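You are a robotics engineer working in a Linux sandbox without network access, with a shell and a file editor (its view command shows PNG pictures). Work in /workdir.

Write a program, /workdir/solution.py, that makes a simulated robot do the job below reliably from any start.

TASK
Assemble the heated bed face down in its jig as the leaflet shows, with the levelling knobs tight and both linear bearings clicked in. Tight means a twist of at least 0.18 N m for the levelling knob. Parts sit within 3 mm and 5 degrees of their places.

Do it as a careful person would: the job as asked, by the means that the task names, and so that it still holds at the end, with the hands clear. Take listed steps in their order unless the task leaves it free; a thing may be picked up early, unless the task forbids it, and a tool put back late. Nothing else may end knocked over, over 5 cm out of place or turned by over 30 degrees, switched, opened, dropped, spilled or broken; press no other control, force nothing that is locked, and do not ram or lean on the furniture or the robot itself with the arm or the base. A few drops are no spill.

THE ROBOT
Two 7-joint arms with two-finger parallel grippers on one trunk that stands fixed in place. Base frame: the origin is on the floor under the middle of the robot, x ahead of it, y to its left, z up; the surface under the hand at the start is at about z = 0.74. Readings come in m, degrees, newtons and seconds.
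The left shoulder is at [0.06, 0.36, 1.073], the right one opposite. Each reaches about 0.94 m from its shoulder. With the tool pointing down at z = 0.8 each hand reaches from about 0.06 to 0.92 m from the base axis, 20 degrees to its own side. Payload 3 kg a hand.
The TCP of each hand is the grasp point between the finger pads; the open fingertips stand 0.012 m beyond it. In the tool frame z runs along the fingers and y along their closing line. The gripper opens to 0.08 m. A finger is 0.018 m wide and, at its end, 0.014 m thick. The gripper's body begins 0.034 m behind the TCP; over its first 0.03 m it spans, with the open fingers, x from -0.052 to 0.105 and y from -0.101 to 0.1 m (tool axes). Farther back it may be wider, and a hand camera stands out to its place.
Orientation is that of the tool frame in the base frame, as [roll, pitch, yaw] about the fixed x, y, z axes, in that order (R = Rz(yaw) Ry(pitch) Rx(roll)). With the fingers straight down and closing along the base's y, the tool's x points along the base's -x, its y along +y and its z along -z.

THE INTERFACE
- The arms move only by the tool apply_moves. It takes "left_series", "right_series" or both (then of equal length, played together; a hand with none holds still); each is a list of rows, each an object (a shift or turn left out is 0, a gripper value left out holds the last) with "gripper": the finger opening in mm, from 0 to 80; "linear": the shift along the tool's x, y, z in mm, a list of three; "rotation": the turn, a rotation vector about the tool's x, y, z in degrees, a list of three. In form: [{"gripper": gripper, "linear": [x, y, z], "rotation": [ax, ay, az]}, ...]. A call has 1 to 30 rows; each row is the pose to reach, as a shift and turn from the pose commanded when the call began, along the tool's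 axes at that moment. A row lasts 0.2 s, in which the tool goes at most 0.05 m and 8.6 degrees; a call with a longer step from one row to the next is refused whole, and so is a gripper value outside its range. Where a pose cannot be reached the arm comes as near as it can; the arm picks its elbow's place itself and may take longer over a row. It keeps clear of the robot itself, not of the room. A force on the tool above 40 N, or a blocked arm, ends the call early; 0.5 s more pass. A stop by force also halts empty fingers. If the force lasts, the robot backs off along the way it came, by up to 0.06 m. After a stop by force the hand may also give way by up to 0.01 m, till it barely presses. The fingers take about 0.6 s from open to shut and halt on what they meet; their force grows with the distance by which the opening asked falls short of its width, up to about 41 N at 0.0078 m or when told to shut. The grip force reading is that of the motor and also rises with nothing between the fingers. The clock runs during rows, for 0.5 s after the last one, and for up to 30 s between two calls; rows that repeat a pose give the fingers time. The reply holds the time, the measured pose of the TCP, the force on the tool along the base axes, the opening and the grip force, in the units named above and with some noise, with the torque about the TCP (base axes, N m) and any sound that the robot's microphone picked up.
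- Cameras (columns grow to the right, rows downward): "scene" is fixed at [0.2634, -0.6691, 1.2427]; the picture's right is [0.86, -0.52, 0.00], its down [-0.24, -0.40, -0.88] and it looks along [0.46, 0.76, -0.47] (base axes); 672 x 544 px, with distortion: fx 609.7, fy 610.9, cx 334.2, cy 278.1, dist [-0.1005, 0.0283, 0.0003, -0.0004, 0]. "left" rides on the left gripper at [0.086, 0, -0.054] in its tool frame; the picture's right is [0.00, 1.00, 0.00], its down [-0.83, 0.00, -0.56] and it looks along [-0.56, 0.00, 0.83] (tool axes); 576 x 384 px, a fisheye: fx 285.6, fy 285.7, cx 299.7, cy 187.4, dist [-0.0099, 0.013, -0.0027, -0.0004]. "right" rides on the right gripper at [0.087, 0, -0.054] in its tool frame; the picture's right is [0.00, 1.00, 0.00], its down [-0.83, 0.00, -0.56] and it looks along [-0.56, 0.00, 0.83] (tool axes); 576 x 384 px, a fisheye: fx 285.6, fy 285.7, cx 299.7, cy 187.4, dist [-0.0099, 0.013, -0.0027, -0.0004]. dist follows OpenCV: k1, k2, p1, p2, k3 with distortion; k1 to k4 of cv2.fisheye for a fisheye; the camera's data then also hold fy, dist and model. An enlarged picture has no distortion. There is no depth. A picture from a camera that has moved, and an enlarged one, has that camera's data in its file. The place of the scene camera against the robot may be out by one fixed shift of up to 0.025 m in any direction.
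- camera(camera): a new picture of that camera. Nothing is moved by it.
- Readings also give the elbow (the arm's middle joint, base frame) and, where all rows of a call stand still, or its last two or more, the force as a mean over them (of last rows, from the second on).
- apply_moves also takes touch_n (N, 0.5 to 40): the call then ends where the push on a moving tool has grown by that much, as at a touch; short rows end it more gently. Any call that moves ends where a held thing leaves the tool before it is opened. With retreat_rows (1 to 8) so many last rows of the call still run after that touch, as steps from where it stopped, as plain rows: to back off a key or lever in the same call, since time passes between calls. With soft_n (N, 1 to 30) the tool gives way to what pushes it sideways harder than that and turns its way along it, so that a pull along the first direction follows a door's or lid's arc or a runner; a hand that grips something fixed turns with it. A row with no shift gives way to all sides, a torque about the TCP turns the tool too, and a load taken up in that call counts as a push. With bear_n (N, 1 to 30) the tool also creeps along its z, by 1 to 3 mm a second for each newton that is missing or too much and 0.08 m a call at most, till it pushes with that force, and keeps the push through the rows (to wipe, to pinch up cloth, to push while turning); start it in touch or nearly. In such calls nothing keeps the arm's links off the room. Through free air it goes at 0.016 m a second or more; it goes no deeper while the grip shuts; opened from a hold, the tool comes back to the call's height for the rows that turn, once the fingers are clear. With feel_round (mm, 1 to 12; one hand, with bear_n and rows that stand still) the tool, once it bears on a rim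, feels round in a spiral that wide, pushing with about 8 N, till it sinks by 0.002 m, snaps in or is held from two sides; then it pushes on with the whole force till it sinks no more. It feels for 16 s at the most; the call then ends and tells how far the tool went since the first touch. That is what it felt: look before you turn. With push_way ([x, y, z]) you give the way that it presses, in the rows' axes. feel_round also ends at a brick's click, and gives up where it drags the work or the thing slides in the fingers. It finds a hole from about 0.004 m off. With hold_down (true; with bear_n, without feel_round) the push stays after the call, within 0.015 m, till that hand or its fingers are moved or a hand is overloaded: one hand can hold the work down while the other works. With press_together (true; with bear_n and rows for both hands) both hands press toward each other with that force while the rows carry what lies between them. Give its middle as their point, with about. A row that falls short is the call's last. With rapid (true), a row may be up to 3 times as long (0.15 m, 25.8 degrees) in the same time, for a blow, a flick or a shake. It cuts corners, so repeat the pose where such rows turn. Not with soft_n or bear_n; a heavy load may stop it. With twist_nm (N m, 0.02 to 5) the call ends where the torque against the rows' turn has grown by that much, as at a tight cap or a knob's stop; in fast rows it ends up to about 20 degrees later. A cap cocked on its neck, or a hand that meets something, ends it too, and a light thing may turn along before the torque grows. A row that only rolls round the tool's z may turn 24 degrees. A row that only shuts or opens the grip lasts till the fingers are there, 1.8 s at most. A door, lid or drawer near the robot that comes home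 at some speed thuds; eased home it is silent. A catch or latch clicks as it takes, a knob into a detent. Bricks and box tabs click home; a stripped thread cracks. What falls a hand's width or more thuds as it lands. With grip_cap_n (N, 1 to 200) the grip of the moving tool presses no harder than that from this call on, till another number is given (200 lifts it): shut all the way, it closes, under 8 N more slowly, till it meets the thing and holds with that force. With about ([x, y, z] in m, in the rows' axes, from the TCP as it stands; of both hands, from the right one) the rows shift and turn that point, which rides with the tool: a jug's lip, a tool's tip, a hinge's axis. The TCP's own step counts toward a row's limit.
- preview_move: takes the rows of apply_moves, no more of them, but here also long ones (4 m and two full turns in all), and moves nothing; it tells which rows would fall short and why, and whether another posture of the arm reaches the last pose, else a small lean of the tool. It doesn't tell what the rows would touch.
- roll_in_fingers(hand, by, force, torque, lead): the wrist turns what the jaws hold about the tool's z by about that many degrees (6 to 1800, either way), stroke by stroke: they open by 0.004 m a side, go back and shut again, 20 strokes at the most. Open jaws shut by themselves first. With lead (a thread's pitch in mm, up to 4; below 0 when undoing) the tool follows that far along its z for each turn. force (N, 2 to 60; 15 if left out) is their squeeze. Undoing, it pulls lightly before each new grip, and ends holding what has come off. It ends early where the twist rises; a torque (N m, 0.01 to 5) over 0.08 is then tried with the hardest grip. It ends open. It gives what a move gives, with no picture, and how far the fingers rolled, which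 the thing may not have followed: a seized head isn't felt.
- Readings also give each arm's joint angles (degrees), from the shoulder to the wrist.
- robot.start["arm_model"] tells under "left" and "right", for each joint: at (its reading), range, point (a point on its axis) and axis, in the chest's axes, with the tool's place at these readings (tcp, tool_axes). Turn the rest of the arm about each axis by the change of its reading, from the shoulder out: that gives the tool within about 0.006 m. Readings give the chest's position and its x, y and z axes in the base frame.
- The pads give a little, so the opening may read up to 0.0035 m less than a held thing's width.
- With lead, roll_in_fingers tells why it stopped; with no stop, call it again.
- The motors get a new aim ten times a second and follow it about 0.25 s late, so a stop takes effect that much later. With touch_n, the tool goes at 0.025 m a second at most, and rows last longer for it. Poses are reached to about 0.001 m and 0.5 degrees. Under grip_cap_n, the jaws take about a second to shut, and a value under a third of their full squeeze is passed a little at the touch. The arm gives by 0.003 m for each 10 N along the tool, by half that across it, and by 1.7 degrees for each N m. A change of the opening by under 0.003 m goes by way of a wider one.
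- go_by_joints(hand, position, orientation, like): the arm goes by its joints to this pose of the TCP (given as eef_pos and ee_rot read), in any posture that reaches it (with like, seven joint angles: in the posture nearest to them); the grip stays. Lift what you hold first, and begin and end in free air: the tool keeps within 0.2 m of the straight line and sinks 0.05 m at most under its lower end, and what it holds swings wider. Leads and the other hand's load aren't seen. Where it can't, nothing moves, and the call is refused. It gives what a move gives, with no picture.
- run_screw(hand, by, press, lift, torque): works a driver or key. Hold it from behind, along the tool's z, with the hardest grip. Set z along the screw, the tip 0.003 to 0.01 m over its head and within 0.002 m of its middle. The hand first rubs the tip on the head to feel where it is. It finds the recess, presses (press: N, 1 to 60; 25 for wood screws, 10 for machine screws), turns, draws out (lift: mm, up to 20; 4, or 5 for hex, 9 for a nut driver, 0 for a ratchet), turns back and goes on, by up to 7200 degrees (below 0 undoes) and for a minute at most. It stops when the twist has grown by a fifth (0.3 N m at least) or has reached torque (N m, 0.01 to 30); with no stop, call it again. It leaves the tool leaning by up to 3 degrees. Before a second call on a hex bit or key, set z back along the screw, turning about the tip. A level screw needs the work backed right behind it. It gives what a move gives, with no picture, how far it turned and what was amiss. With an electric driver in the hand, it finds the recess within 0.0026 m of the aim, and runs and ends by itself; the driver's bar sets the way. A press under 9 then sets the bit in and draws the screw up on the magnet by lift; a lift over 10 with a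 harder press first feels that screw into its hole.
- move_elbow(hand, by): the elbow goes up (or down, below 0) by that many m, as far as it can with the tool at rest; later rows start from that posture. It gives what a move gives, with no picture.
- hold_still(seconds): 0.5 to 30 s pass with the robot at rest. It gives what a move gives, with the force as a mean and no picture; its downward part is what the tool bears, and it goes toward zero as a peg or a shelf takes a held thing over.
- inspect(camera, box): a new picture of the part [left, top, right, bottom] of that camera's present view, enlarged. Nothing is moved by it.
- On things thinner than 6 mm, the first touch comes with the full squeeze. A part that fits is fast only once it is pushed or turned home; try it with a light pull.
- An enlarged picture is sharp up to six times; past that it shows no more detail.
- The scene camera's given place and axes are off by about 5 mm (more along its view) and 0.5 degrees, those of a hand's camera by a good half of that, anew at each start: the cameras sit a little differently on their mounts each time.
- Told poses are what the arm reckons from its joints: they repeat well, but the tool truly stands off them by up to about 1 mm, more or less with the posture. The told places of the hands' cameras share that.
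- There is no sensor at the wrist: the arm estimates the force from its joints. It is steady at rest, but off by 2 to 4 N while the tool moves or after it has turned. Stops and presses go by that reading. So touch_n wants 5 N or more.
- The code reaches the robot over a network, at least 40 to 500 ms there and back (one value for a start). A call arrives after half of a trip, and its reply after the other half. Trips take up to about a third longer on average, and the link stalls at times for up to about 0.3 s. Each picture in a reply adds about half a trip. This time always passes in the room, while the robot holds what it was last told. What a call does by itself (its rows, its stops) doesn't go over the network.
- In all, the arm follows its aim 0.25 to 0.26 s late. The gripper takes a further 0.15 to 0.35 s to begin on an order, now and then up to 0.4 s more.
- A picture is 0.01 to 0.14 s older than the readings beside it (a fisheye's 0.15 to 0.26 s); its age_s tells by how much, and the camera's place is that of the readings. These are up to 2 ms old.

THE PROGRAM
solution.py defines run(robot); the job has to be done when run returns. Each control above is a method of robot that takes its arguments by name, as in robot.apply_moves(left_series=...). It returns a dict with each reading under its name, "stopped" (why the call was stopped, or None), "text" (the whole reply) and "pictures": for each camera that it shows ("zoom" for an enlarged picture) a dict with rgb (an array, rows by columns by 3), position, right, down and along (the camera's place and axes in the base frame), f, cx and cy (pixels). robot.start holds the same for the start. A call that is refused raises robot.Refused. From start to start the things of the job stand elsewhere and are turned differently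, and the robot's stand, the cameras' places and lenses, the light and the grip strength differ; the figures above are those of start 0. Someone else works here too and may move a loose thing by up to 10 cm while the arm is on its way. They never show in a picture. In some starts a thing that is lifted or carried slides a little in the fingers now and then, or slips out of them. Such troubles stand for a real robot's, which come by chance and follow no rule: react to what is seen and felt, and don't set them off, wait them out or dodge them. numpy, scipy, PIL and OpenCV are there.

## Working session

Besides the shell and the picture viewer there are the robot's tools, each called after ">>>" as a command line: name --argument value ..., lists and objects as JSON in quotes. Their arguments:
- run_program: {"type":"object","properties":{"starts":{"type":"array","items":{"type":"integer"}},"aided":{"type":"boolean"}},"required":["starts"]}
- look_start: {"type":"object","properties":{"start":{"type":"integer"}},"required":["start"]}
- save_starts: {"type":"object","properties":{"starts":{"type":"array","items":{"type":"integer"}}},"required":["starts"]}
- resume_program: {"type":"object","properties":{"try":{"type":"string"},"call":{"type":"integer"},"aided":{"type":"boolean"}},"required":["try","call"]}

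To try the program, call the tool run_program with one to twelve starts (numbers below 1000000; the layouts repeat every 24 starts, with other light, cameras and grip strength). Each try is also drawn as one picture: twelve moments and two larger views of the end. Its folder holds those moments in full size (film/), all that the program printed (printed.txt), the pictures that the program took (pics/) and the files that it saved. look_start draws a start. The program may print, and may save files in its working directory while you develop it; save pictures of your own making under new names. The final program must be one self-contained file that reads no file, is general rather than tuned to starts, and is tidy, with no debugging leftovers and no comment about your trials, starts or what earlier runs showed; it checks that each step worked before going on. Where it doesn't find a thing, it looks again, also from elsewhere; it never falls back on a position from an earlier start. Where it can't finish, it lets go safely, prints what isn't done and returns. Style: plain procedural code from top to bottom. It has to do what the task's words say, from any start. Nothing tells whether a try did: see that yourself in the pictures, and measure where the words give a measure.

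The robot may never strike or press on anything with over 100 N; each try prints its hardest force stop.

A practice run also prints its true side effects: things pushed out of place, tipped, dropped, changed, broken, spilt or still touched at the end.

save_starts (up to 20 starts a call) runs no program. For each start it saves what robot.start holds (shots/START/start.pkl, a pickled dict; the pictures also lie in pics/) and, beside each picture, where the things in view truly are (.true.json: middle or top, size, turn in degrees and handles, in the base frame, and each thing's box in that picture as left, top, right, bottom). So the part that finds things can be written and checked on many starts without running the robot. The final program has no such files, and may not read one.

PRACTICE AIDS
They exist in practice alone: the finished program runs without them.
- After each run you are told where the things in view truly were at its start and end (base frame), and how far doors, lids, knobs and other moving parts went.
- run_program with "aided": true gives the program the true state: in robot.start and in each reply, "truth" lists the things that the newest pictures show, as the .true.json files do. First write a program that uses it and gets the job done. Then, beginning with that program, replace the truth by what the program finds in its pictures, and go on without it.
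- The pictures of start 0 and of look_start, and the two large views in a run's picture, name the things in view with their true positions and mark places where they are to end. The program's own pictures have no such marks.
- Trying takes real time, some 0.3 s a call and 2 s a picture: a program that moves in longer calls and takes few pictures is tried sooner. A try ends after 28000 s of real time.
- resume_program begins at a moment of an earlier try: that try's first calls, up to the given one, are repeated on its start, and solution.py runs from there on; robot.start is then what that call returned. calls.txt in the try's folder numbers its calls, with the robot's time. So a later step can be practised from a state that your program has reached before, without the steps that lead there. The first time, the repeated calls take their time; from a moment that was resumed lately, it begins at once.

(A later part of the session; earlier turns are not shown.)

```bash
cd /workdir && ls && cat runs/024_start16/trace.txt | head -120
```

```text
an.py
build.sh
dev
dl.py
ed.py
kn.py
mont.py
off.py
pics
runs
shots
sl.py
solution.py
src
src_v016
src_v018
src_v020
src_v022
start0
tmp
tr.py
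#1 3 l fly<cross<park [499.7 540.4 979.5] F=[ 2 -1 -1] Tz=-0.08 g=79.9/0 q=-18,-21 
#2 6 r fly<cross<travel [ 399.5 -150.7 1000.3] F=[1 0 0] Tz=0.17 g=79.9/0 q=18,25 
  fit1 pic2 calibrate<survey at=[ 401.4 -151.6 1001.4] d=[-1.9 -0.9 -1.1  0.   0.   0. ] q=0.59
#6 9 r fly<cross<travel [ 690.2 -150.1  999.6] F=[0 0 0] Tz=0.05 g=79.9/0 q=12,22 
#8 11 r fly<cross<travel [ 690.  -430.4  999.8] F=[1 1 1] Tz=0.04 g=79.9/0 q=4,-5 
#10 14 r fly<cross<travel [ 399.8 -449.6  999.8] F=[ 1 -1  1] Tz=0.11 g=79.9/0 q=-1,-15 
#12 16 r fly<cross<park [ 499.8 -540.2  980.1] F=[ 0  0 -2] Tz=-0.04 g=79.9/0 q=-6,-22 
#13 18 l fly<cross<travel [ 399.7  449.3 1000.6] F=[0 3 1] Tz=0.02 g=79.9/0 q=-11,-9 
  fit2 pic8 calibrate<survey at=[ 401.4  447.9 1003.7] d=[-1.7 -1.4 -3.1  0.1 -0.  -0.1] q=0.66
#17 21 l fly<cross<travel [689.8 429.5 999.8] F=[-1  0  0] Tz=-0.04 g=79.9/0 q=-8,-8 
#19 23 l fly<cross<travel [ 690.   149.9 1000. ] F=[1 1 0] Tz=-0.13 g=79.9/0 q=1,19 
#21 26 l fly<cross<travel [ 399.8  150.2 1000.1] F=[0 0 1] Tz=-0.01 g=79.9/0 q=5,30 
  > plan_seat(cable guide, [ 70. -70.   3.]y-90t0) -> (left, [ 70. -70.   3.]y-90t0)
  cands [(np.float32(0.46), array([498., 478., 745.])), (np.float32(0.26), array([534., 364., 745.])), (np.float32(0.13), array([582., 408., 745.])), (np.float32(0.15), array([602., 138., 745.])), (np.float32(0.19), array([626.,  84., 745.])), (np.float32(0.16), array([626., 402., 745.])), (np.float32(0.15), array([628., 294., 745.])), (np.float32(0.38), array([634., 530., 745.])), (np.float32(0.45), array([672., 402., 745.])), (np.float32(0.62), array([770., -18., 745.])), (np.float32(0.67), array([842.,  -4., 745.])), (np.float32(0.13), array([866., 278., 745.])), (np.float32(0.19), array([874., 110., 745.])), (np.float32(0.23), array([882.,  48., 745.])), (np.float32(0.22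), array([ 994., -310.,  745.]))]
#23 31 l fly<cross<park [500.  539.7 980. ] F=[-1  0 -2] Tz=-0.07 g=79.9/0 q=-27,-20 
#24 34 r fly<cross<travel [ 843.2 -317.9  845.2] F=[0 0 0] Tz=0.0 g=79.9/0 q=2,1 
  > match(.., bearing, [ 994. -310.  745.]) -> (0.00, [1004.4 -286.   747.5]y10t0)
  cands [(np.float32(0.46), array([498., 478., 745.])), (np.float32(0.26), array([534., 364., 745.])), (np.float32(0.13), array([582., 408., 745.])), (np.float32(0.15), array([602., 138., 745.])), (np.float32(0.19), array([626.,  84., 745.])), (np.float32(0.16), array([626., 402., 745.])), (np.float32(0.15), array([628., 294., 745.])), (np.float32(0.38), array([634., 530., 745.])), (np.float32(0.45), array([672., 402., 745.])), (np.float32(0.62), array([770., -18., 745.])), (np.float32(0.67), array([842.,  -4., 745.])), (np.float32(0.13), array([866., 278., 745.])), (np.float32(0.19), array([874., 110., 745.])), (np.float32(0.23), array([882.,  48., 745.])), (np.float32(0.22), array([ 994., -310.,  745.]))]
#27 35 r fly<cross<travel [ 844.3 -318.3  847.2] F=[0 0 0] Tz=0.05 g=79.9/0 q=2,0 
  > match(.., bearing, [ 994. -310.  745.]) -> (0.00, [ 993.2 -300.4  747.5]y130t0)
  cands [(np.float32(0.46), array([498., 478., 745.])), (np.float32(0.26), array([534., 364., 745.])), (np.float32(0.13), array([582., 408., 745.])), (np.float32(0.15), array([602., 138., 745.])), (np.float32(0.19), array([626.,  84., 745.])), (np.float32(0.16), array([626., 402., 745.])), (np.float32(0.15), array([628., 294., 745.])), (np.float32(0.38), array([634., 530., 745.])), (np.float32(0.45), array([672., 402., 745.])), (np.float32(0.62), array([770., -18., 745.])), (np.float32(0.67), array([842.,  -4., 745.])), (np.float32(0.13), array([866., 278., 745.])), (np.float32(0.19), array([874., 110., 745.])), (np.float32(0.23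), array([882.,  48., 745.])), (np.float32(0.22), array([ 994., -310.,  745.]))]
#30 37 r fly<cross<travel [ 844.3 -318.2  847.2] F=[-1  0  0] Tz=0.06 g=79.9/0 q=2,0 
  > match(.., bearing, [ 994. -310.  745.]) -> (0.00, [1002.8 -296.4  747.5]y40t0)
  cands [(np.float32(0.46), array([498., 478., 745.])), (np.float32(0.26), array([534., 364., 745.])), (np.float32(0.13), array([582., 408., 745.])), (np.float32(0.15), array([602., 138., 745.])), (np.float32(0.19), array([626.,  84., 745.])), (np.float32(0.16), array([626., 402., 745.])), (np.float32(0.15), array([628., 294., 745.])), (np.float32(0.38), array([634., 530., 745.])), (np.float32(0.45), array([672., 402., 745.])), (np.float32(0.62), array([770., -18., 745.])), (np.float32(0.67), array([842.,  -4., 745.])), (np.float32(0.13), array([866., 278., 745.])), (np.float32(0.19), array([874., 110., 745.])), (np.float32(0.23), array([882.,  48., 745.])), (np.float32(0.22), array([ 994., -310.,  745.]))]
#33 41 r fly<cross<park [ 500.6 -540.   980.9] F=[ 1 -1  0] Tz=-0.08 g=79.9/0 q=-4,-22 
#34 45 l fly<cross<travel [783.6  84.9 846.3] F=[ 0  1 -1] Tz=0.03 g=79.9/0 q=-6,-2 
  > match(.., bearing, [882.  48. 745.]) -> (-0.02, [858.   43.2 747.5]y100t0)
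  cands [(np.float32(0.46), array([498., 478., 745.])), (np.float32(0.26), array([534., 364., 745.])), (np.float32(0.13), array([582., 408., 745.])), (np.float32(0.15), array([602., 138., 745.])), (np.float32(0.19), array([626.,  84., 745.])), (np.float32(0.16), array([626., 402., 745.])), (np.float32(0.15), array([628., 294., 745.])), (np.float32(0.38), array([634., 530., 745.])), (np.float32(0.45), array([672., 402., 745.])), (np.float32(0.62), array([770., -18., 745.])), (np.float32(0.67), array([842.,  -4., 745.])), (np.float32(0.13), array([866., 278., 745.])), (np.float32(0.19), array([874., 110., 745.])), (np.float32(0.23), array([882.,  48., 745.])), (np.float32(0.22), array([ 994., -310.,  745.]))]
#37 46 l fly<cross<travel [783.7  85.2 846.6] F=[ 1  2 -2] Tz=0.02 g=79.9/0 q=-6,-2 
  > match(.., bearing, [882.  48. 745.]) -> (-0.02, [858.   46.4 747.5]y100t0)
  cands [(np.float32(0.46), array([498., 478., 745.])), (np.float32(0.26), array([534., 364., 745.])), (np.float32(0.13), array([582., 408., 745.])), (np.float32(0.15), array([602., 138., 745.])), (np.float32(0.19), array([626.,  84., 745.])), (np.float32(0.16), array([626., 402., 745.])), (np.float32(0.15), array([628., 294., 745.])), (np.float32(0.38), array([634., 530., 745.])), (np.float32(0.45), array([672., 402., 745.])), (np.float32(0.63), array([770., -18., 745.])), (np.float32(0.67), array([842.,  -4., 745.])), (np.float32(0.13), array([866., 278., 745.])), (np.float32(0.19), array([874., 110., 745.])), (np.float32(0.23), array([882.,  48., 745.])), (np.float32(0.22), array([ 994., -310.,  745.]))]
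#40 48 l fly<cross<travel [783.7  85.2 846.6] F=[ 0  1 -2] Tz=0.01 g=79.9/0 q=-6,-2 
  > match(.., bearing, [882.  48. 745.]) -> (-0.01, [858.   46.4 747.5]y100t0)
  cands [(np.float32(0.46), array([498., 478., 745.])), (np.float32(0.26), array([534., 364., 745.])), (np.float32(0.13), array([582., 408., 745.])), (np.float32(0.15), array([602., 138., 745.])), (np.float32(0.19), array([626.,  84., 745.])), (np.float32(0.16), array([626., 402., 745.])), (np.float32(0.15), array([628., 294., 745.])), (np.float32(0.38), array([634., 530., 745.])), (np.float32(0.45), array([672., 402., 745.])), (np.float32(0.63), array([770., -18., 745.])), (np.float32(0.67), array([842.,  -4., 745.])), (np.float32(0.13), array([866., 278., 745.])), (np.float32(0.19), array([874., 110., 745.])), (np.float32(0.23), array([882.,  48., 745.])), (np.float32(0.22), array([ 994., -310.,  745.]))]
#43 53 l fly<cross<park [501.4 540.7 981.4] F=[ 0 -1 -1] Tz=-0.12 g=79.9/0 q=-25,-20 
#44 56 r fly<cross<travel [430.3 -99.7 979.8] F=[ 0  1 -1] Tz=-0.09 g=79.9/0 q=29,30 
#46 59 r fly<cross<travel [ 720.  -100.5  979.8] F=[0 0 0] Tz=0.04 g=79.9/0 q=22,29 
#48 61 r fly<cross<travel [ 720.1 -380.2  979.6] F=[0 1 0] Tz=0.19 g=79.9/0 q=17,4 
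#50 64 r fly<cross<travel [ 429.5 -399.4  979.2] F=[1 1 0] Tz=-0.01 g=79.9/0 q=16,-13 
#52 66 r fly<cross<park [ 499.3 -540.3  979.3] F=[ 0  1 -2] Tz=-0.02 g=79.9/0 q=7,-23 
#53 67 l fly<cross<travel [429.9 499.6 979.4] F=[2 2 0] Tz=-0.11 g=79.9/0 q=-26,-12 
#55 70 l fly<cross<travel [720.3 480.  979.1] F=[-1  0 -2] Tz=-0.15 g=79.9/0 q=-20,-17 
#57 72 l fly<cross<travel [720.9 199.9 980. ] F=[2 0 0] Tz=0.02 g=79.9/0 q=-15,9 
#59 75 l fly<cross<travel [430.6 199.4 980. ] F=[0 1 0] Tz=-0.13 g=79.9/0 q=-12,28 
  cands [(np.float32(0.16), array([316., 174., 745.])), (np.float32(0.16), array([318., 478., 745.])), (np.float32(0.46), array([498., 478., 745.])), (np.float32(0.33), array([536., 364., 745.])), (np.float32(0.15), array([574., -54., 745.])), (np.float32(0.17), array([622.,  86., 745.])), (np.float32(0.16), array([626., 402., 745.])), (np.float32(0.36), array([636., 520., 745.])), (np.float32(0.45), array([674., 402., 745.])), (np.float32(0.53), array([770., -16., 745.])), (np.float32(0.75), array([842.,   0., 745.])), (np.float32(0.14), array([866., 282., 745.])), (np.float32(0.21), array([876., 112., 745.])), (np.float32(0.17), array([1000., -320.,  745.]))]
#61 79 l fly<cross<park [499.6 540.2 979.6] F=[0 0 0] Tz=-0.14 g=79.9/0 q=-39,-18 
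#62 82 r fly<cross<travel [ 835.9 -327.3  846.6] F=[-1  1  0] Tz=0.04 g=79.9/0 q=12,5 
  > match(.., bearing, [1000. -320.  745.]) -> (0.00, [1005.6 -306.4  747.5]y160t0)
  cands [(np.float32(0.16), array([316., 174., 745.])), (np.float32(0.16), array([318., 478., 745.])), (np.float32(0.46), array([498., 478., 745.])), (np.float32(0.33), array([536., 364., 745.])), (np.float32(0.15), array([574., -54., 745.])), (np.float32(0.17), array([622.,  86., 745.])), (np.float32(0.16), array([626., 402., 745.])), (np.float32(0.36), array([636., 520., 745.])), (np.float32(0.45), array([674., 402., 745.])), (np.float32(0.53), array([770., -16., 745.])), (np.float32(0.75), array([842.,   0., 745.])), (np.float32(0.14), array([866., 282., 745.])), (np.float32(0.21), array([876., 112., 745.])), (np.float32(0.17), array([1000., -320.,  745.]))]
#65 84 r fly<cross<travel [ 835.8 -327.3  847.4] F=[-1  1  0] Tz=0.0 g=79.9/0 q=12,5 
  > match(.., bearing, [1000. -320.  745.]) -> (0.00, [ 996.8 -304.8  747.5]y30t0)
  cands [(np.float32(0.16), array([316., 174., 745.])), (np.float32(0.16), array([318., 478., 745.])), (np.float32(0.46), array([498., 478., 745.])), (np.float32(0.33), array([536., 364., 745.])), (np.float32(0.15), array([574., -54., 745.])), (np.float32(0.17), array([622.,  86., 745.])), (np.float32(0.16), array([626., 402., 745.])), (np.float32(0.36), array([636., 520., 745.])), (np.float32(0.45), array([674., 402., 745.])), (np.float32(0.53), array([770., -16., 745.])), (np.float32(0.75), array([842.,   0., 745.])), (np.float32(0.14), array([866., 282., 745.])), (np.float32(0.21), array([876., 112., 745.])), (np.float32(0.17), array([1000., -320.,  745.]))]
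#68 85 r fly<cross<travel [ 835.8 -327.3  847.4] F=[-1  1  0] Tz=0.0 g=79.9/0 q=12,5 
  > match(.., bearing, [1000. -320.  745.]) -> (0.00, [1011.2 -296.   747.5]y30t0)
  cands [(np.float32(0.16), array([316., 174., 745.])), (np.float32(0.16), array([318., 478., 745.])), (np.float32(0.46), array([498., 478., 745.])), (np.float32(0.33), array([536., 364., 745.])), (np.float32(0.15), array([574., -54., 745.])), (np.float32(0.17), array([622.,  86., 745.])), (np.float32(0.16), array([626., 402., 745.])), (np.float32(0.36), array([636., 520., 745.])), (np.float32(0.45), array([674., 402., 745.])), (np.float32(0.53), array([770., -16., 745.])), (np.float32(0.75), array([842.,   0., 745.])), (np.float32(0.14), array([866., 282., 745.])), (np.float32(0.21), array([876., 112., 745.])), (np.float32(0.17), array([1000., -320.,  745.]))]
#71 89 r fly<cross<park [ 500.1 -539.9  981.5] F=[ 1  0 -1] Tz=-0.01 g=79.9/0 q=7,-23 
#72 93 l fly<cross<travel [803.9 133.3 846.6] F=[ 1  1 -1] Tz=-0.02 g=79.9/0 q=-16,-6 
  > match(.., bearing, [876. 112. 745.]) -> (0.00, [852.8  88.  747.5]y90t0)
  cands [(np.float32(0.16), array([316., 174., 745.])), (np.float32(0.16), array([318., 478., 745.])), (np.float32(0.46), array([498., 478., 745.])), (np.float32(0.33), array([536., 364., 745.])), (np.float32(0.15), array([574., -54., 745.])), (np.float32(0.17), array([622.,  86., 745.])), (np.float32(0.16), array([626., 402., 745.])), (np.float32(0.36), array([636., 520., 745.])), (np.float32(0.19), array([652.,  86., 745.])), (np.float32(0.45), array([674., 402., 745.])), (np.float32(0.53), array([770., -16., 745.])), (np.float32(0.75), array([842.,   0., 745.])), (np.float32(0.14), array([866., 282., 745.])), (np.float32(0.21), array([876., 112., 745.])), (np.float32(0.17), array([1000., -320.,  745.]))]
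#75 95 l fly<cross<travel [803.9 133.4 846.7] F=[1 1 0] Tz=0.0 g=79.9/0 q=-16,-6 
  > match(.., bearing, [876. 112. 745.]) -> (0.00, [852.   88.8 747.5]y90t0)
  cands [(np.float32(0.16), array([316., 174., 745.])), (np.float32(0.16), array([318., 478., 745.])), (np.float32(0.46), array([498., 478., 745.])), (np.float32(0.33), array([536., 364., 745.])), (np.float32(0.15), array([574., -54., 745.])), (np.float32(0.17), array([622.,  86., 745.])), (np.float32(0.16), array([626., 402., 745.])), (np.float32(0.36), array([636., 520., 745.])), (np.float32(0.19), array([652.,  86., 745.])), (np.float32(0.45), array([674., 402., 745.])), (np.float32(0.53), array([770., -16., 745.])), (np.float32(0.75), array([842.,   0., 745.])), (np.float32(0.14), array([866., 282., 745.])), (np.float32(0.21), array([876., 112., 745.])), (np.float32(0.17), array([1000., -320.,  745.]))]
#78 96 l fly<cross<travel [803.9 133.4 846.7] F=[ 2  2 -1] Tz=0.01 g=79.9/0 q=-16,-6 
  > match(.., bearing, [876. 112. 745.]) -> (0.00, [852.   88.  747.5]y90t0)
  cands [(np.float32(0.16), array([316., 174., 745.])), (np.float32(0.16), array([318., 478., 745.])), (np.float32(0.46), array([498., 478., 745.])), (np.float32(0.33), array([536., 364., 745.])), (np.float32(0.15), array([574., -54., 745.])), (np.float32(0.17), array([622.,  86., 745.])), (np.float32(0.16), array([626., 402., 745.])), (np.float32(0.36), array([636., 520., 745.])), (np.float32(0.19), array([652.,  86., 745.])), (np.float32(0.45), array([674., 402., 745.])), (np.float32(0.53), array([770., -16., 745.])), (np.float32(0.75), array([842.,   0., 745.])), (np.float32(0.14), array([866., 282., 745.])), (np.float32(0.21), array([876., 112., 745.])), (np.float32(0.17), array([1000., -320.,  745.]))]
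#81 101 l fly<cross<park [500.3 540.2 981.4] F=[0 0 0] Tz=0.0 g=79.9/0 q=-39,-18 
#82 104 r fly<cross<travel [ 369.9 -190.5  960.1] F=[1 0 0] Tz=0.06 g=79.9/0 q=35,12 
#84 106 r fly<cross<travel [ 660.  -190.6  959. ] F=[-1 -1  1] Tz=-0.06 g=79.9/0 q=31,25 
#86 109 r fly<cross<travel [ 660.  -470.9  959.2] F=[ 0  1 -2] Tz=0.03 g=79.9/0 q=26,-3 
#88 112 r fly<cross<travel [ 370.  -490.2  960.6] F=[ 0  1 -1] Tz=0.05 g=79.9/0 q=19,-32 
#90 114 r fly<cross<park [ 500.2 -540.   979.1] F=[0 0 1] Tz=0.04 g=79.9/0 q=21,-24 
#91 116 l fly<cross<travel [370.1 410.1 961. ] F=[1 2 0] Tz=-0.12 g=79.9/0 q=-26,6 
#93 118 l fly<cross<travel [660.6 389.6 959.4] F=[ 0  1 -1] Tz=-0.17 g=79.9/0 q=-29,-11 
#95 121 l fly<cross<travel [660.6 110.2 960.1] F=[0 1 0] Tz=-0.11 g=79.9/0 q=-21,16 
#97 124 l fly<cross<travel [370.7 109.4 959.3] F=[1 0 2] Tz=-0.01 g=79.9/0 q=-15,44 
  cands [(np.float32(0.48), array([498., 478., 745.])), (np.float32(0.23), array([536., 362., 745.])), (np.float32(0.13), array([554., 500., 745.])), (np.float32(0.12), array([604., 106., 745.])), (np.float32(0.17), array([620., 410., 745.])), (np.float32(0.15), array([ 624., -312.,  745.])), (np.float32(0.14), array([630., 294., 745.])), (np.float32(0.38), array([634., 522., 745.])), (np.float32(0.48), array([672., 408., 745.])), (np.float32(0.12), array([ 736., -314.,  745.])), (np.float32(0.64), array([772., -18., 745.])), (np.float32(0.17), array([806., 120., 745.])), (np.float32(0.13), array([808., 270., 745.])), (np.float32(0.73), array([842.,  -8., 745.])), (np.float32(0.23), array([876., 112., 745.])), (np.float32(0.19), array([880.,  56., 745.]))]
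#99 128 l fly<cross<travel [795.8  88.5 845.9] F=[ 1  1 -1] Tz=0.03 g=79.9/0 q=-14,-4 
  > match(.., bearing, [880.  56. 745.]) -> (0.01, [856.   57.6 747.5]y100t0)
  cands [(np.float32(0.48), array([498., 478., 745.])), (np.float32(0.23), array([536., 362., 745.])), (np.float32(0.13), array([554., 500., 745.])), (np.float32(0.12), array([604., 106., 745.])), (np.float32(0.17), array([620., 410., 745.])), (np.float32(0.15), array([ 624., -312.,  745.])), (np.float32(0.14), array([630., 294., 745.])), (np.float32(0.38), array([634., 522., 745.])), (np.float32(0.48), array([672., 408., 745.])), (np.float32(0.12), array([ 736., -314.,  745.])), (np.float32(0.63), array([772., -18., 745.])), (np.float32(0.13), array([808., 270., 745.])), (np.float32(0.72), array([842.,  -8., 745.])), (np.float32(0.25), array([874., 114., 745.])), (np.float32(0.2), array([880.,  56., 745.]))]
#102 129 l fly<cross<travel [795.7  87.3 846.7] F=[ 2  2 -2] Tz=-0.05 g=79.9/0 q=-13,-5 
  > match(.., bearing, [880.  56. 745.]) -> (0.00, [856.   57.6 747.5]y100t0)
  cands [(np.float32(0.48), array([498., 478., 745.])), (np.float32(0.23), array([536., 362., 745.])), (np.float32(0.13), array([554., 500., 745.])), (np.float32(0.12), array([604., 106., 745.])), (np.float32(0.17), array([620., 410., 745.])), (np.float32(0.15), array([ 624., -312.,  745.])), (np.float32(0.14), array([630., 294., 745.])), (np.float32(0.38), array([634., 522., 745.])), (np.float32(0.48), array([672., 408., 745.])), (np.float32(0.12), array([ 736., -314.,  745.])), (np.float32(0.62), array([772., -18., 745.])), (np.float32(0.13), array([808., 270., 745.])), (np.float32(0.72), array([842.,  -6., 745.])), (np.float32(0.27), array([876., 112., 745.])), (np.float32(0.23), array([880.,  56., 745.]))]
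#105 131 l fly<cross<travel [795.7  87.4 846.7] F=[ 2  1 -1] Tz=-0.07 g=79.9/0 q=-13,-5 
  > match(.., bearing, [880.  56. 745.]) -> (0.00, [856.   57.6 747.5]y100t0)
  cands [(np.float32(0.48), array([498., 478., 745.])), (np.float32(0.23), array([536., 362., 745.])), (np.float32(0.13), array([554., 500., 745.])), (np.float32(0.12), array([604., 106., 745.])), (np.float32(0.17), array([620., 410., 745.])), (np.float32(0.15), array([ 624., -312.,  745.])), (np.float32(0.14), array([630., 294., 745.])), (np.float32(0.38), array([634., 522., 745.])), (np.float32(0.48), array([672., 408., 745.])), (np.float32(0.12), array([ 736., -314.,  745.])), (np.float32(0.61), array([772., -18., 745.])), (np.float32(0.13), array([808., 270., 745.])), (np.float32(0.72), array([842.,  -6., 745.])), (np.float32(0.26), array([876., 112., 745.])), (np.float32(0.23), array([880.,  56., 745.]))]
#108 133 l fly<cross<travel [804.3 134.3 847.2] F=[0 1 0] Tz=0.03 g=79.9/0 q=-14,-6 
  > match(.., bearing, [876. 112. 745.]) -> (0.00, [852.8  88.  747.5]y90t0)
  cands [(np.float32(0.48), array([498., 478., 745.])), (np.float32(0.23), array([536., 362., 745.])), (np.float32(0.13), array([554., 500., 745.])), (np.float32(0.12), array([604., 106., 745.])), (np.float32(0.17), array([620., 410., 745.])), (np.float32(0.15), array([ 624., -312.,  745.])), (np.float32(0.14), array([630., 294., 745.])), (np.float32(0.38), array([634., 522., 745.])), (np.float32(0.16), array([662.,  76., 745.])), (np.float32(0.48), array([672., 408., 745.])), (np.float32(0.12), array([ 736., -314.,  745.])), (np.float32(0.61), array([772., -18., 745.])), (np.float32(0.72), array([842.,  -6., 745.])), (np.float32(0.2), array([876., 108., 745.])), (np.float32(0.23), array([880.,  56., 745.]))]
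#111 135 l fly<cross<travel [804.1 130.3 846.5] F=[0 2 0] Tz=0.01 g=79.9/0 q=-14,-5 
  > match(.., bearing, [876. 108. 745.]) -> (0.00, [852.8  84.  747.5]y90t0)
  cands [(np.float32(0.48), array([498., 478., 745.])), (np.float32(0.23), array([536., 362., 745.])), (np.float32(0.13), array([554., 500., 745.])), (np.float32(0.12), array([604., 106., 745.])), (np.float32(0.17), array([620., 410., 745.])), (np.float32(0.15), array([ 624., -312.,  745.])), (np.float32(0.14), array([630., 294., 745.])), (np.float32(0.38), array([634., 522., 745.])), (np.float32(0.17), array([662.,  76., 745.])), (np.float32(0.48), array([672., 408., 745.])), (np.float32(0.12), array([ 736., -314.,  745.])), (np.float32(0.61), array([772., -18., 745.])), (np.float32(0.72), array([842.,  -6., 745.])), (np.float32(0.21), array([876., 110., 745.])), (np.float32(0.23), array([880.,  56., 745.]))]
#114 137 l fly<cross<travel [805.  132.3 846.7] F=[ 2  1 -1] Tz=-0.01 g=79.9/0 q=-14,-5 
  > match(.., bearing, [876. 110. 745.]) -> (0.00, [852.8  88.4 747.5]y90t0)
  cands [(np.float32(0.48), array([498., 478., 745.])), (np.float32(0.23), array([536., 362., 745.])), (np.float32(0.13), array([554., 500., 745.])), (np.float32(0.12), array([604., 106., 745.])), (np.float32(0.17), array([620., 410., 745.])), (np.float32(0.15), array([ 624., -312.,  745.])), (np.float32(0.14), array([630., 294., 745.])), (np.float32(0.38), array([634., 522., 745.])), (np.float32(0.17), array([662.,  76., 745.])), (np.float32(0.48), array([672., 408., 745.])), (np.float32(0.12), array([ 736., -314.,  745.])), (np.float32(0.61), array([772., -18., 745.])), (np.float32(0.72), array([842.,  -6., 745.])), (np.float32(0.2), array([876., 104., 745.])), (np.float32(0.23), array([880.,  56., 745.]))]
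#117 142 l fly<cross<park [499.7 539.6 979.7] F=[1 1 1] Tz=-0.1 g=79.9/0 q=-36,-18 
#118 144 r fly<cross<travel [ 398.9 -150.4 1000. ] F=[ 0 -1 -1] Tz=-0.18 g=79.9/0 q=49,10 
#120 147 r fly<cross<travel [ 690.  -150.5  999.3] F=[ 0 -1  0] Tz=0.0 g=79.9/0 q=47,34 
#122 150 r fly<cross<travel [ 690.4 -430.1 1000.5] F=[ 0  0 -1] Tz=0.01 g=79.9/0 q=46,7 
#124 152 r fly<cross<travel [ 400.2 -450.  1000.3] F=[0 1 0] Tz=0.05 g=79.9/0 q=36,-34 
#126 154 r fly<cross<park [ 500.  -539.6  980.1] F=[1 0 0] Tz=-0.05 g=79.9/0 q=41,-27 
#127 156 l fly<cross<travel [399.8 450.2 999.3] F=[0 2 0] Tz=-0.08 g=79.9/0 q=-26,-1 
#129 159 l fly<cross<travel [ 690.1  430.  1000. ] F=[-1  0  0] Tz=-0.03 g=79.9/0 q=-26,-13 
#131 161 l fly<cross<travel [ 689.2  149.2 1000.2] F=[-1  0  0] Tz=-0.08 g=79.9/0 q=-18,14 
#133 164 l fly<cross<travel [399.9 150.8 999.8] F=[0 0 0] Tz=0.01 g=79.9/0 q=-13,37 
  cands [(np.float32(0.46), array([498., 478., 745.])), (np.float32(0.25), array([534., 364., 745.])), (np.float32(0.12), array([580., 408., 745.])), (np.float32(0.14), array([602., 136., 745.])), (np.float32(0.2), array([626.,  84., 745.])), (np.float32(0.15), array([626., 294., 745.])), (np.float32(0.17), array([626., 402., 745.])), (np.float32(0.39), array([636., 520., 745.])), (np.float32(0.45), array([672., 402., 745.])), (np.float32(0.64), array([770., -18., 745.])), (np.float32(0.67), array([842.,  -4., 745.])), (np.float32(0.13), array([866., 280., 745.])), (np.float32(0.2), array([874., 110., 745.])), (np.float32(0.24), array([882.,  44., 745.])), (np.float32(0.22), array([ 990., -310.,  745.]))]
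#135 168 l fly<cross<park [500.8 540.1 979.4] F=[-1 -1 -1] Tz=-0.03 g=79.9/0 q=-51,-16 
#136 171 r fly<cross<travel [ 840.8 -317.7  847.4] F=[-1  0 -1] Tz=0.0 g=79.9/0 q=32,12 
  > match(.., bearing, [ 990. -310.  745.]) -> (0.00, [ 988.4 -287.6  747.5]y30t0)
  cands [(np.float32(0.46), array([498., 478., 745.])), (np.float32(0.25), array([534., 364., 745.])), (np.float32(0.12), array([580., 408., 745.])), (np.float32(0.14), array([602., 136., 745.])), (np.float32(0.2), array([626.,  84., 745.])), (np.float32(0.15), array([626., 294., 745.])), (np.float32(0.17), array([626., 402., 745.])), (np.float32(0.39), array([636., 520., 745.])), (np.float32(0.45), array([672., 402., 745.])), (np.float32(0.64), array([770., -18., 745.])), (np.float32(0.67), array([842.,  -4., 745.])), (np.float32(0.13), array([866., 280., 745.])), (np.float32(0.2), array([874., 110., 745.])), (np.float32(0.24), array([882.,  44., 745.])), (np.float32(0.22), array([ 990., -310.,  745.]))]
#139 172 r fly<cross<travel [ 840.7 -317.9  847.4] F=[-1  0 -1] Tz=0.01 g=79.9/0 q=32,12 
  > match(.., bearing, [ 990. -310.  745.]) -> (0.00, [ 976.4 -289.2  747.5]y10t0)
  cands [(np.float32(0.46), array([498., 478., 745.])), (np.float32(0.25), array([534., 364., 745.])), (np.float32(0.12), array([580., 408., 745.])), (np.float32(0.14), array([602., 136., 745.])), (np.float32(0.2), array([626.,  84., 745.])), (np.float32(0.15), array([626., 294., 745.])), (np.float32(0.17), array([626., 402., 745.])), (np.float32(0.39), array([636., 520., 745.])), (np.float32(0.45), array([672., 402., 745.])), (np.float32(0.64), array([770., -18., 745.])), (np.float32(0.67), array([842.,  -4., 745.])), (np.float32(0.13), array([866., 280., 745.])), (np.float32(0.2), array([874., 110., 745.])), (np.float32(0.24), array([882.,  44.,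 745.])), (np.float32(0.22), array([ 990., -310.,  745.]))]
#142 174 r fly<cross<travel [ 840.2 -317.7  846.9] F=[0 0 0] Tz=-0.02 g=79.9/0 q=32,11 
  > match(.., bearing, [ 990. -310.  745.]) -> (0.00, [ 970.8 -298.8  747.5]y100t0)
  cands [(np.float32(0.46), array([498., 478., 745.])), (np.float32(0.25), array([534., 364., 745.])), (np.float32(0.12), array([580., 408., 745.])), (np.float32(0.14), array([602., 136., 745.])), (np.float32(0.2), array([626.,  84., 745.])), (np.float32(0.15), array([626., 294., 745.])), (np.float32(0.17), array([626., 402., 745.])), (np.float32(0.39), array([636., 520., 745.])), (np.float32(0.45), array([672., 402., 745.])), (np.float32(0.64), array([770., -18., 745.])), (np.float32(0.67), array([842.,  -4., 745.])), (np.float32(0.13), array([866., 280., 745.])), (np.float32(0.2), array([874., 110., 745.])), (np.float32(0.24), array([882.,  44., 745.])), (np.float32(0.22), array([ 990., -310.,  745.]))]
#145 178 r fly<cross<park [ 499.6 -539.5  979.4] F=[ 0  1 -2] Tz=0.02 g=79.9/0 q=42,-27 
#146 182 l fly<cross<travel [783.   80.7 846.4] F=[ 2  1 -2] Tz=0.03 g=79.9/0 q=-22,-9 
  > match(.., bearing, [882.  44. 745.]) -> (-0.02, [858.   45.6 747.5]y100t0)
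  cands [(np.float32(0.46), array([498., 478., 745.])), (np.float32(0.25), array([534., 364., 745.])), (np.float32(0.12), array([580., 408., 745.])), (np.float32(0.14), array([602., 136., 745.])), (np.float32(0.2), array([626.,  84., 745.])), (np.float32(0.15), array([626., 294., 745.])), (np.float32(0.17), array([626., 402., 745.])), (np.float32(0.39), array([636., 520., 745.])), (np.float32(0.45), array([672., 402., 745.])), (np.float32(0.65), array([770., -18., 745.])), (np.float32(0.67), array([842.,  -4., 745.])), (np.float32(0.13), array([866., 280., 745.])), (np.float32(0.2), array([874., 110., 745.])), (np.float32(0.24), array([882.,  44., 745.])), (np.float32(0.22), array([ 990., -310.,  745.]))]
#149 184 l fly<cross<travel [783.1  80.8 846.8] F=[ 1  1 -1] Tz=0.02 g=79.9/0 q=-22,-9 
```

```bash
cd /workdir && wc -l src/*.py && cat src/e_locate.py
```

```text
  222 src/a_geometry.py
  151 src/b_motion.py
  159 src/c_vision.py
  127 src/d_chart.py
  219 src/e_locate.py
  232 src/f_take.py
  221 src/g_fit.py
 1331 total


# ---------------------------------------------------------------- locating things closely

def showing(view, part):
    """About 1 where an enlarged view may show a part of some kind, and 0 elsewhere."""
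    image = likeness(view, part.colour)
    return image * (1 - dimness(view) * silhouette(view, BED, job.bed)) if part is CARRIAGE else image


def shrunk(view, image):
    """An enlarged view at a quarter of its size, with what is not masked of an image as its light."""
    lens = dict(f=view.lens['f'] / 4, cx=(view.lens['cx'] - 1.5) / 4, cy=(view.lens['cy'] - 1.5) / 4)
    light = cv2.resize(image * (view.hidden == 0), None, fx=0.25, fy=0.25, interpolation=cv2.INTER_AREA)
    return SimpleNamespace(eye=view.eye, lens=lens, light=light)


def slide(small, solid, pose, limit):
    """Slide a solid on its level to where it best covers what is bright in a shrunk view: its score and pose."""
    scores = stand_out(small.light, silhouette(small, solid, pose), 6)
    middle = apply(pose, solid.edges[:, 0].mean(0))
    shifts = lattice(*[np.linspace(-limit, limit, 61)] * 2, [0])
    centre = np.array(scores.shape[::-1]) // 2
    scores = sample(scores, centre + project(small, middle + shifts) - project(small, middle))
    return scores.max(), frame(shifts[scores.argmax()]) @ pose


def match(view, part, spot):
    """The best of the ways in which a part may lie near a spot: its score and rough pose."""
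    small, rated = shrunk(view, showing(view, part)), []
    for rest, yaw in product(part.rests, range(0, 360, 10)):
        pose = frame(spot, yaw) @ frame(turn=rest) @ frame(-part.middle)
        rated.append(slide(small, part.solid, raised(pose, floor_at(spot) - lowest(part.solid, pose)), 24))
    return max(rated, key=itemgetter(0))


def refine(views, part, guess, axes, doubt, reach):
    """Fit a part to some views; a bearing, whose sides mirror what is round it, by its black end."""
    if part is BEARING:
        return fit([(view, darkness(view)) for view in views], SEAL, guess, axes, doubt, reach)
    sights = [(view, showing(view, part)) for view in views]
    guesses = [guess @ frame(yaw=yaw) for yaw in ((0, -10, 10) if part is KNOB else (0,))]
    return max((fit(sights, part.solid, guess, axes, doubt, reach) for guess in guesses), key=itemgetter(1))


def end_in_view(view, pose):
    """Whether a view faces the black end of a bearing."""
    sight = apply(inv(pose), view.eye[:3, 3]) - SEAL.edges[:, 0].mean(0)
    return sight[0] < -0.25 * norm(sight)


def measure_loose(view, part, guess):
    """The pose of a loose part that lies about as guessed, and the share of its outline that fits."""
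    if part is BEARING:
        if floor_at(guess[:3, 3]) > TABLE:      # neither its grey nor its black stands out there
            return guess, 1.0
        if not end_in_view(view, guess):        # only a rough pose is to be had
            score, pose = slide(shrunk(view, showing(view, part)), part.solid, guess, 6)
            return pose, float(score > 0.15)
        guess = slide(shrunk(view, darkness(view)), SEAL, guess, 9)[1]
    axes = frame(apply(guess, SEAL.edges[:, 0].mean(0) if part is BEARING else part.middle))
    pose, share = refine([view], part, guess, axes, (3, 3, 0.4, 0, 0, 8 * (not part.tube or tilt(guess) > 45)), 40)
    if share < 0.85:
        askew, better = refine([view], part, pose, axes, (4, 4, 5, 12, 12, 8), 40)
        pose, share = (askew, better) if better > share + 0.12 else (pose, share)
    return pose, share


def face_up(views, pose):
    """A knob's pose, turned over if the shading shows its hub on the other face; the outline hardly tells."""
    sights = [apply(inv(pose), view.eye[:3, 3]) - KNOB.middle for view in views]
    rise, view = max(zip([sight[2] / norm(sight) for sight in sights], views), key=lambda pair: abs(pair[0]))
    rings = [np.c_[circle(radius), np.full(48, 13 if rise > 0 else 3.4)] for radius in np.arange(5, 11, 0.5)]
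    hub = np.median(np.ptp(sample(np.log(view.light), project(view, apply(pose, rings))), axis=0)) > 0.24
    return pose @ frame((0, 0, 16.4), turn=(180, 0, 0)) if abs(rise) > 0.25 and hub == (rise > 0) else pose


def match_askew(views, part, spot):
    """The pose of a part that leans or hangs on something near a spot, and the share of its outline that fits."""
    smalls = [shrunk(view, showing(view, part)) for view in views]
    points, cover = (spot + lattice(range(-40, 41, 2), range(-40, 41, 2), range(0, 48, 2))).reshape(41, -1, 3), 0
    for small in smalls:
        blur = small.lens['f'] * part.radius / 2 / norm(spot - small.eye[:3, 3])
        blurred = cv2.GaussianBlur(small.light, (0, 0), blur, borderType=cv2.BORDER_CONSTANT)
        cover += np.log(sample(blurred, project(small, points), 0) + 0.01)
    middle, rated = frame(points.reshape(-1, 3)[cover.argmax()]), []
    for yaw, lean, spin in product(range(0, 360, 20), range(0, 181, 20), range(0, 360 // len(part.twins), 30)):
        pose = middle @ frame(yaw=yaw) @ frame(yaw=spin, turn=(lean, 0, 0)) @ frame(-part.middle)
        if lowest(part.solid, pose) > TABLE - 8:
            score = sum(np.sum(silhouette(small, part.solid, pose) * (small.light - 0.4)) for small in smalls)
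            rated.append((score, pose))
    fits = [refine(views, part, pose, middle, (5, 5, 5, 15, 15, 15), 60)
            for score, pose in sorted(rated, key=itemgetter(0))[-6:] if score > 0]
    return max(fits, key=itemgetter(1), default=(middle, 0))


def look_for(hand, part, spot, margin):
    """An enlarged view round a spot, with the fitted parts of a kind masked."""
    view = look_at(hand, spot, part.radius + margin)
    hide(view, [(other, pose) for other, pose in job.fitted if other is part])
    return view


def confirm_bearing(hand, guess):
    """The pose of a bearing that lies on the table about as guessed, or None if no black end shows there."""
    for lying in sorted((guess @ twin for twin in BEARING.twins), key=lambda pose: apply(inv(pose), SHOULDER[hand])[0]):
        hover(hand, apply(lying, (-100, 0, 0)), 110)
        view = look_at(hand, lying[:3, 3], 40)
        pose, share = measure_loose(view, BEARING, lying)
        if end_in_view(view, lying) and share > 0.8:
            return pose
    return None


def locate(hand, part, spot):
    """The pose of a loose part near the spot that a hand hovers over, or None. In doubt it looks from two sides."""
    view = look_for(hand, part, spot, 28)
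    score, pose = match(view, part, spot)
    if part is BEARING:
        return confirm_bearing(hand, pose) if score > 0.2 and floor_at(pose[:3, 3]) == TABLE else None
    if part is KNOB:
        pose = face_up([view], pose)
    pose, share = measure_loose(view, part, raised(pose, floor_at(spot) - lowest(part.solid, pose)))
    if share > 0.8 and score > 0.15:
        return pose
    views = [look_for(hand, part, spot + 20 * UP, 45)]
    hover(hand, spot, tool(hand)[2, 3] - TABLE, -90)
    views.append(look_for(hand, part, spot + 20 * UP, 45))
    pose, share = match_askew(views, part, spot)
    if share < 0.62:
        return None
    return face_up(views, pose) if part is KNOB else pose


def measure_held(hand, part, held):
    """The pose of a held part in the tool frame, from a guess of it, or None."""
    pose = tool(hand) @ held
    spots = [((x, y, 3), 28) for x, y in SCREWS] if part is CARRIAGE else [(part.middle, part.radius + 12)]
    views = [look_at(hand, apply(pose, point), radius) for point, radius in spots]
    axes = tool(hand) @ frame((0, 0, 7))
    as_taken, slid = (0.4 if part.tube else 2, 1, 2, 1, 3, 3 if part is KNOB else 1), (5, 1.5, 5, 3, 15, 3)
    for doubt, reach in ((as_taken, 40), (slid, 90)):
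        seen, share = refine(views, part, pose, axes, doubt, reach)
        if share > 0.75:
            return inv(tool(hand)) @ seen
    return None


def sight_bed(hand, yaw, height):
    """The bed's pose by its four edges, as seen from over its middle, or None."""
    travel(hand, job.bed @ frame((0, 0, height), yaw * SIDE[hand]) @ DOWN)
    views = [look_at(hand, apply(job.bed, (x, y, 3)), 45) for x, y in circle(88, count=4)]
    pose, share = fit([(view, -view.light) for view in views], BED, job.bed, job.bed, (5, 5, 2, 0, 0, 2), 40)
    return pose if share > 0.5 and abs(pose[2, 3] - TABLE) < 3 else None


def measure_bed(hand):
    """Locate the bed anew, since it has some play in its jig."""
    for yaw, height in ((-90, 150), (0, 170), (-45, 190)):
        pose = sight_bed(hand, yaw, height)
        if pose is not None:
            job.bed = pose
            return
    raise Unfinished('the bed is not seen lying in its jig')


def align_camera(hand):
    """Correct the tilt of a hand's camera by how far the bed seems to shift when the hand turns half round."""
    sightings = [sight_bed(hand, yaw, 150) for yaw in (10, -170)]
    if all(pose is not None for pose in sightings):
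        first, second = apply(inv(tool(hand)), [pose[:3, 3] for pose in sightings])
        job.mount[hand] = frame(turn=swing(second, first + second)) @ job.mount[hand]


def measure_fitted(hand, part, seat):
    """The pose of a part that lies in its seat or has caught above it, or None."""
    travel(hand, raised(seat @ part.hold, 55))
    view = look_at(hand, apply(seat, part.middle), min(part.radius + 20, 62))
    fits = []
    for height in np.arange(0, entry_height(part, seat) + 3, 5):
        guess = raised(seat, height)
        doubt = (2, 2, 4, 4, 4, 5) if height else (0.7, 0.7, 0.5, 1, 1, 4)
        if part is CARRIAGE:
            pose, share = fit([(view, darkness(view))], CLIPS, guess, guess, doubt, 16)
        else:
            pose, share = refine([view], part, guess, guess, doubt, 24)
        fits.append((share - 0.1 * (height > 0), pose))
    share, pose = max(fits, key=itemgetter(0))
    return pose if share > 0.5 else None


def within(part, off, shift, turn):
    """Whether a part's offset from a pose is small; a round part may be spun about its axis."""
    return norm(off[:3, 3]) < shift and (tilt(off) if len(part.twins) > 2 else norm(turn_of(off))) < turn


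def overlook(hand):
    """Two views of the whole bed, from places that are the same each time."""
    views = []
    for yaw in (0, -90):
        travel(hand, job.bed @ frame((0, 0, 170), yaw * SIDE[hand]) @ DOWN)
        views.append(look_at(hand, apply(job.bed, (0, 0, 24)), 125))
    return views


def spot_stray(before, after):
    """The pose of a bearing that has come to lie on the assembly between two sets of views, or None."""
    rated, floor = [], floor_at(GRID)
    for level in TABLE + np.array([10.5, 31.5, 36, 40, 44]):
        points, change = GRID * (1, 1, 0) + level * UP, 0
        for pair in zip(before, after):
            old, new = (sample(np.log(view.light), project(view, points)) for view in pair)
            change += np.clip(abs(new - old - np.median((new - old)[floor > TABLE])) / 0.25 - 0.2, 0, 1) / len(before)
        for yaw in range(0, 180, 10):
            score = stand_out(change, footprint(BEARING.solid, frame(yaw=yaw), 24), 4, 0.7)
            score *= (floor > TABLE) & (floor < level - 7)
            rated.append((score.max(), frame(points.reshape(-1, 3)[score.argmax()], yaw)))
    score, pose = max(rated, key=itemgetter(0))
    return pose if score > 0.25 else None
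```

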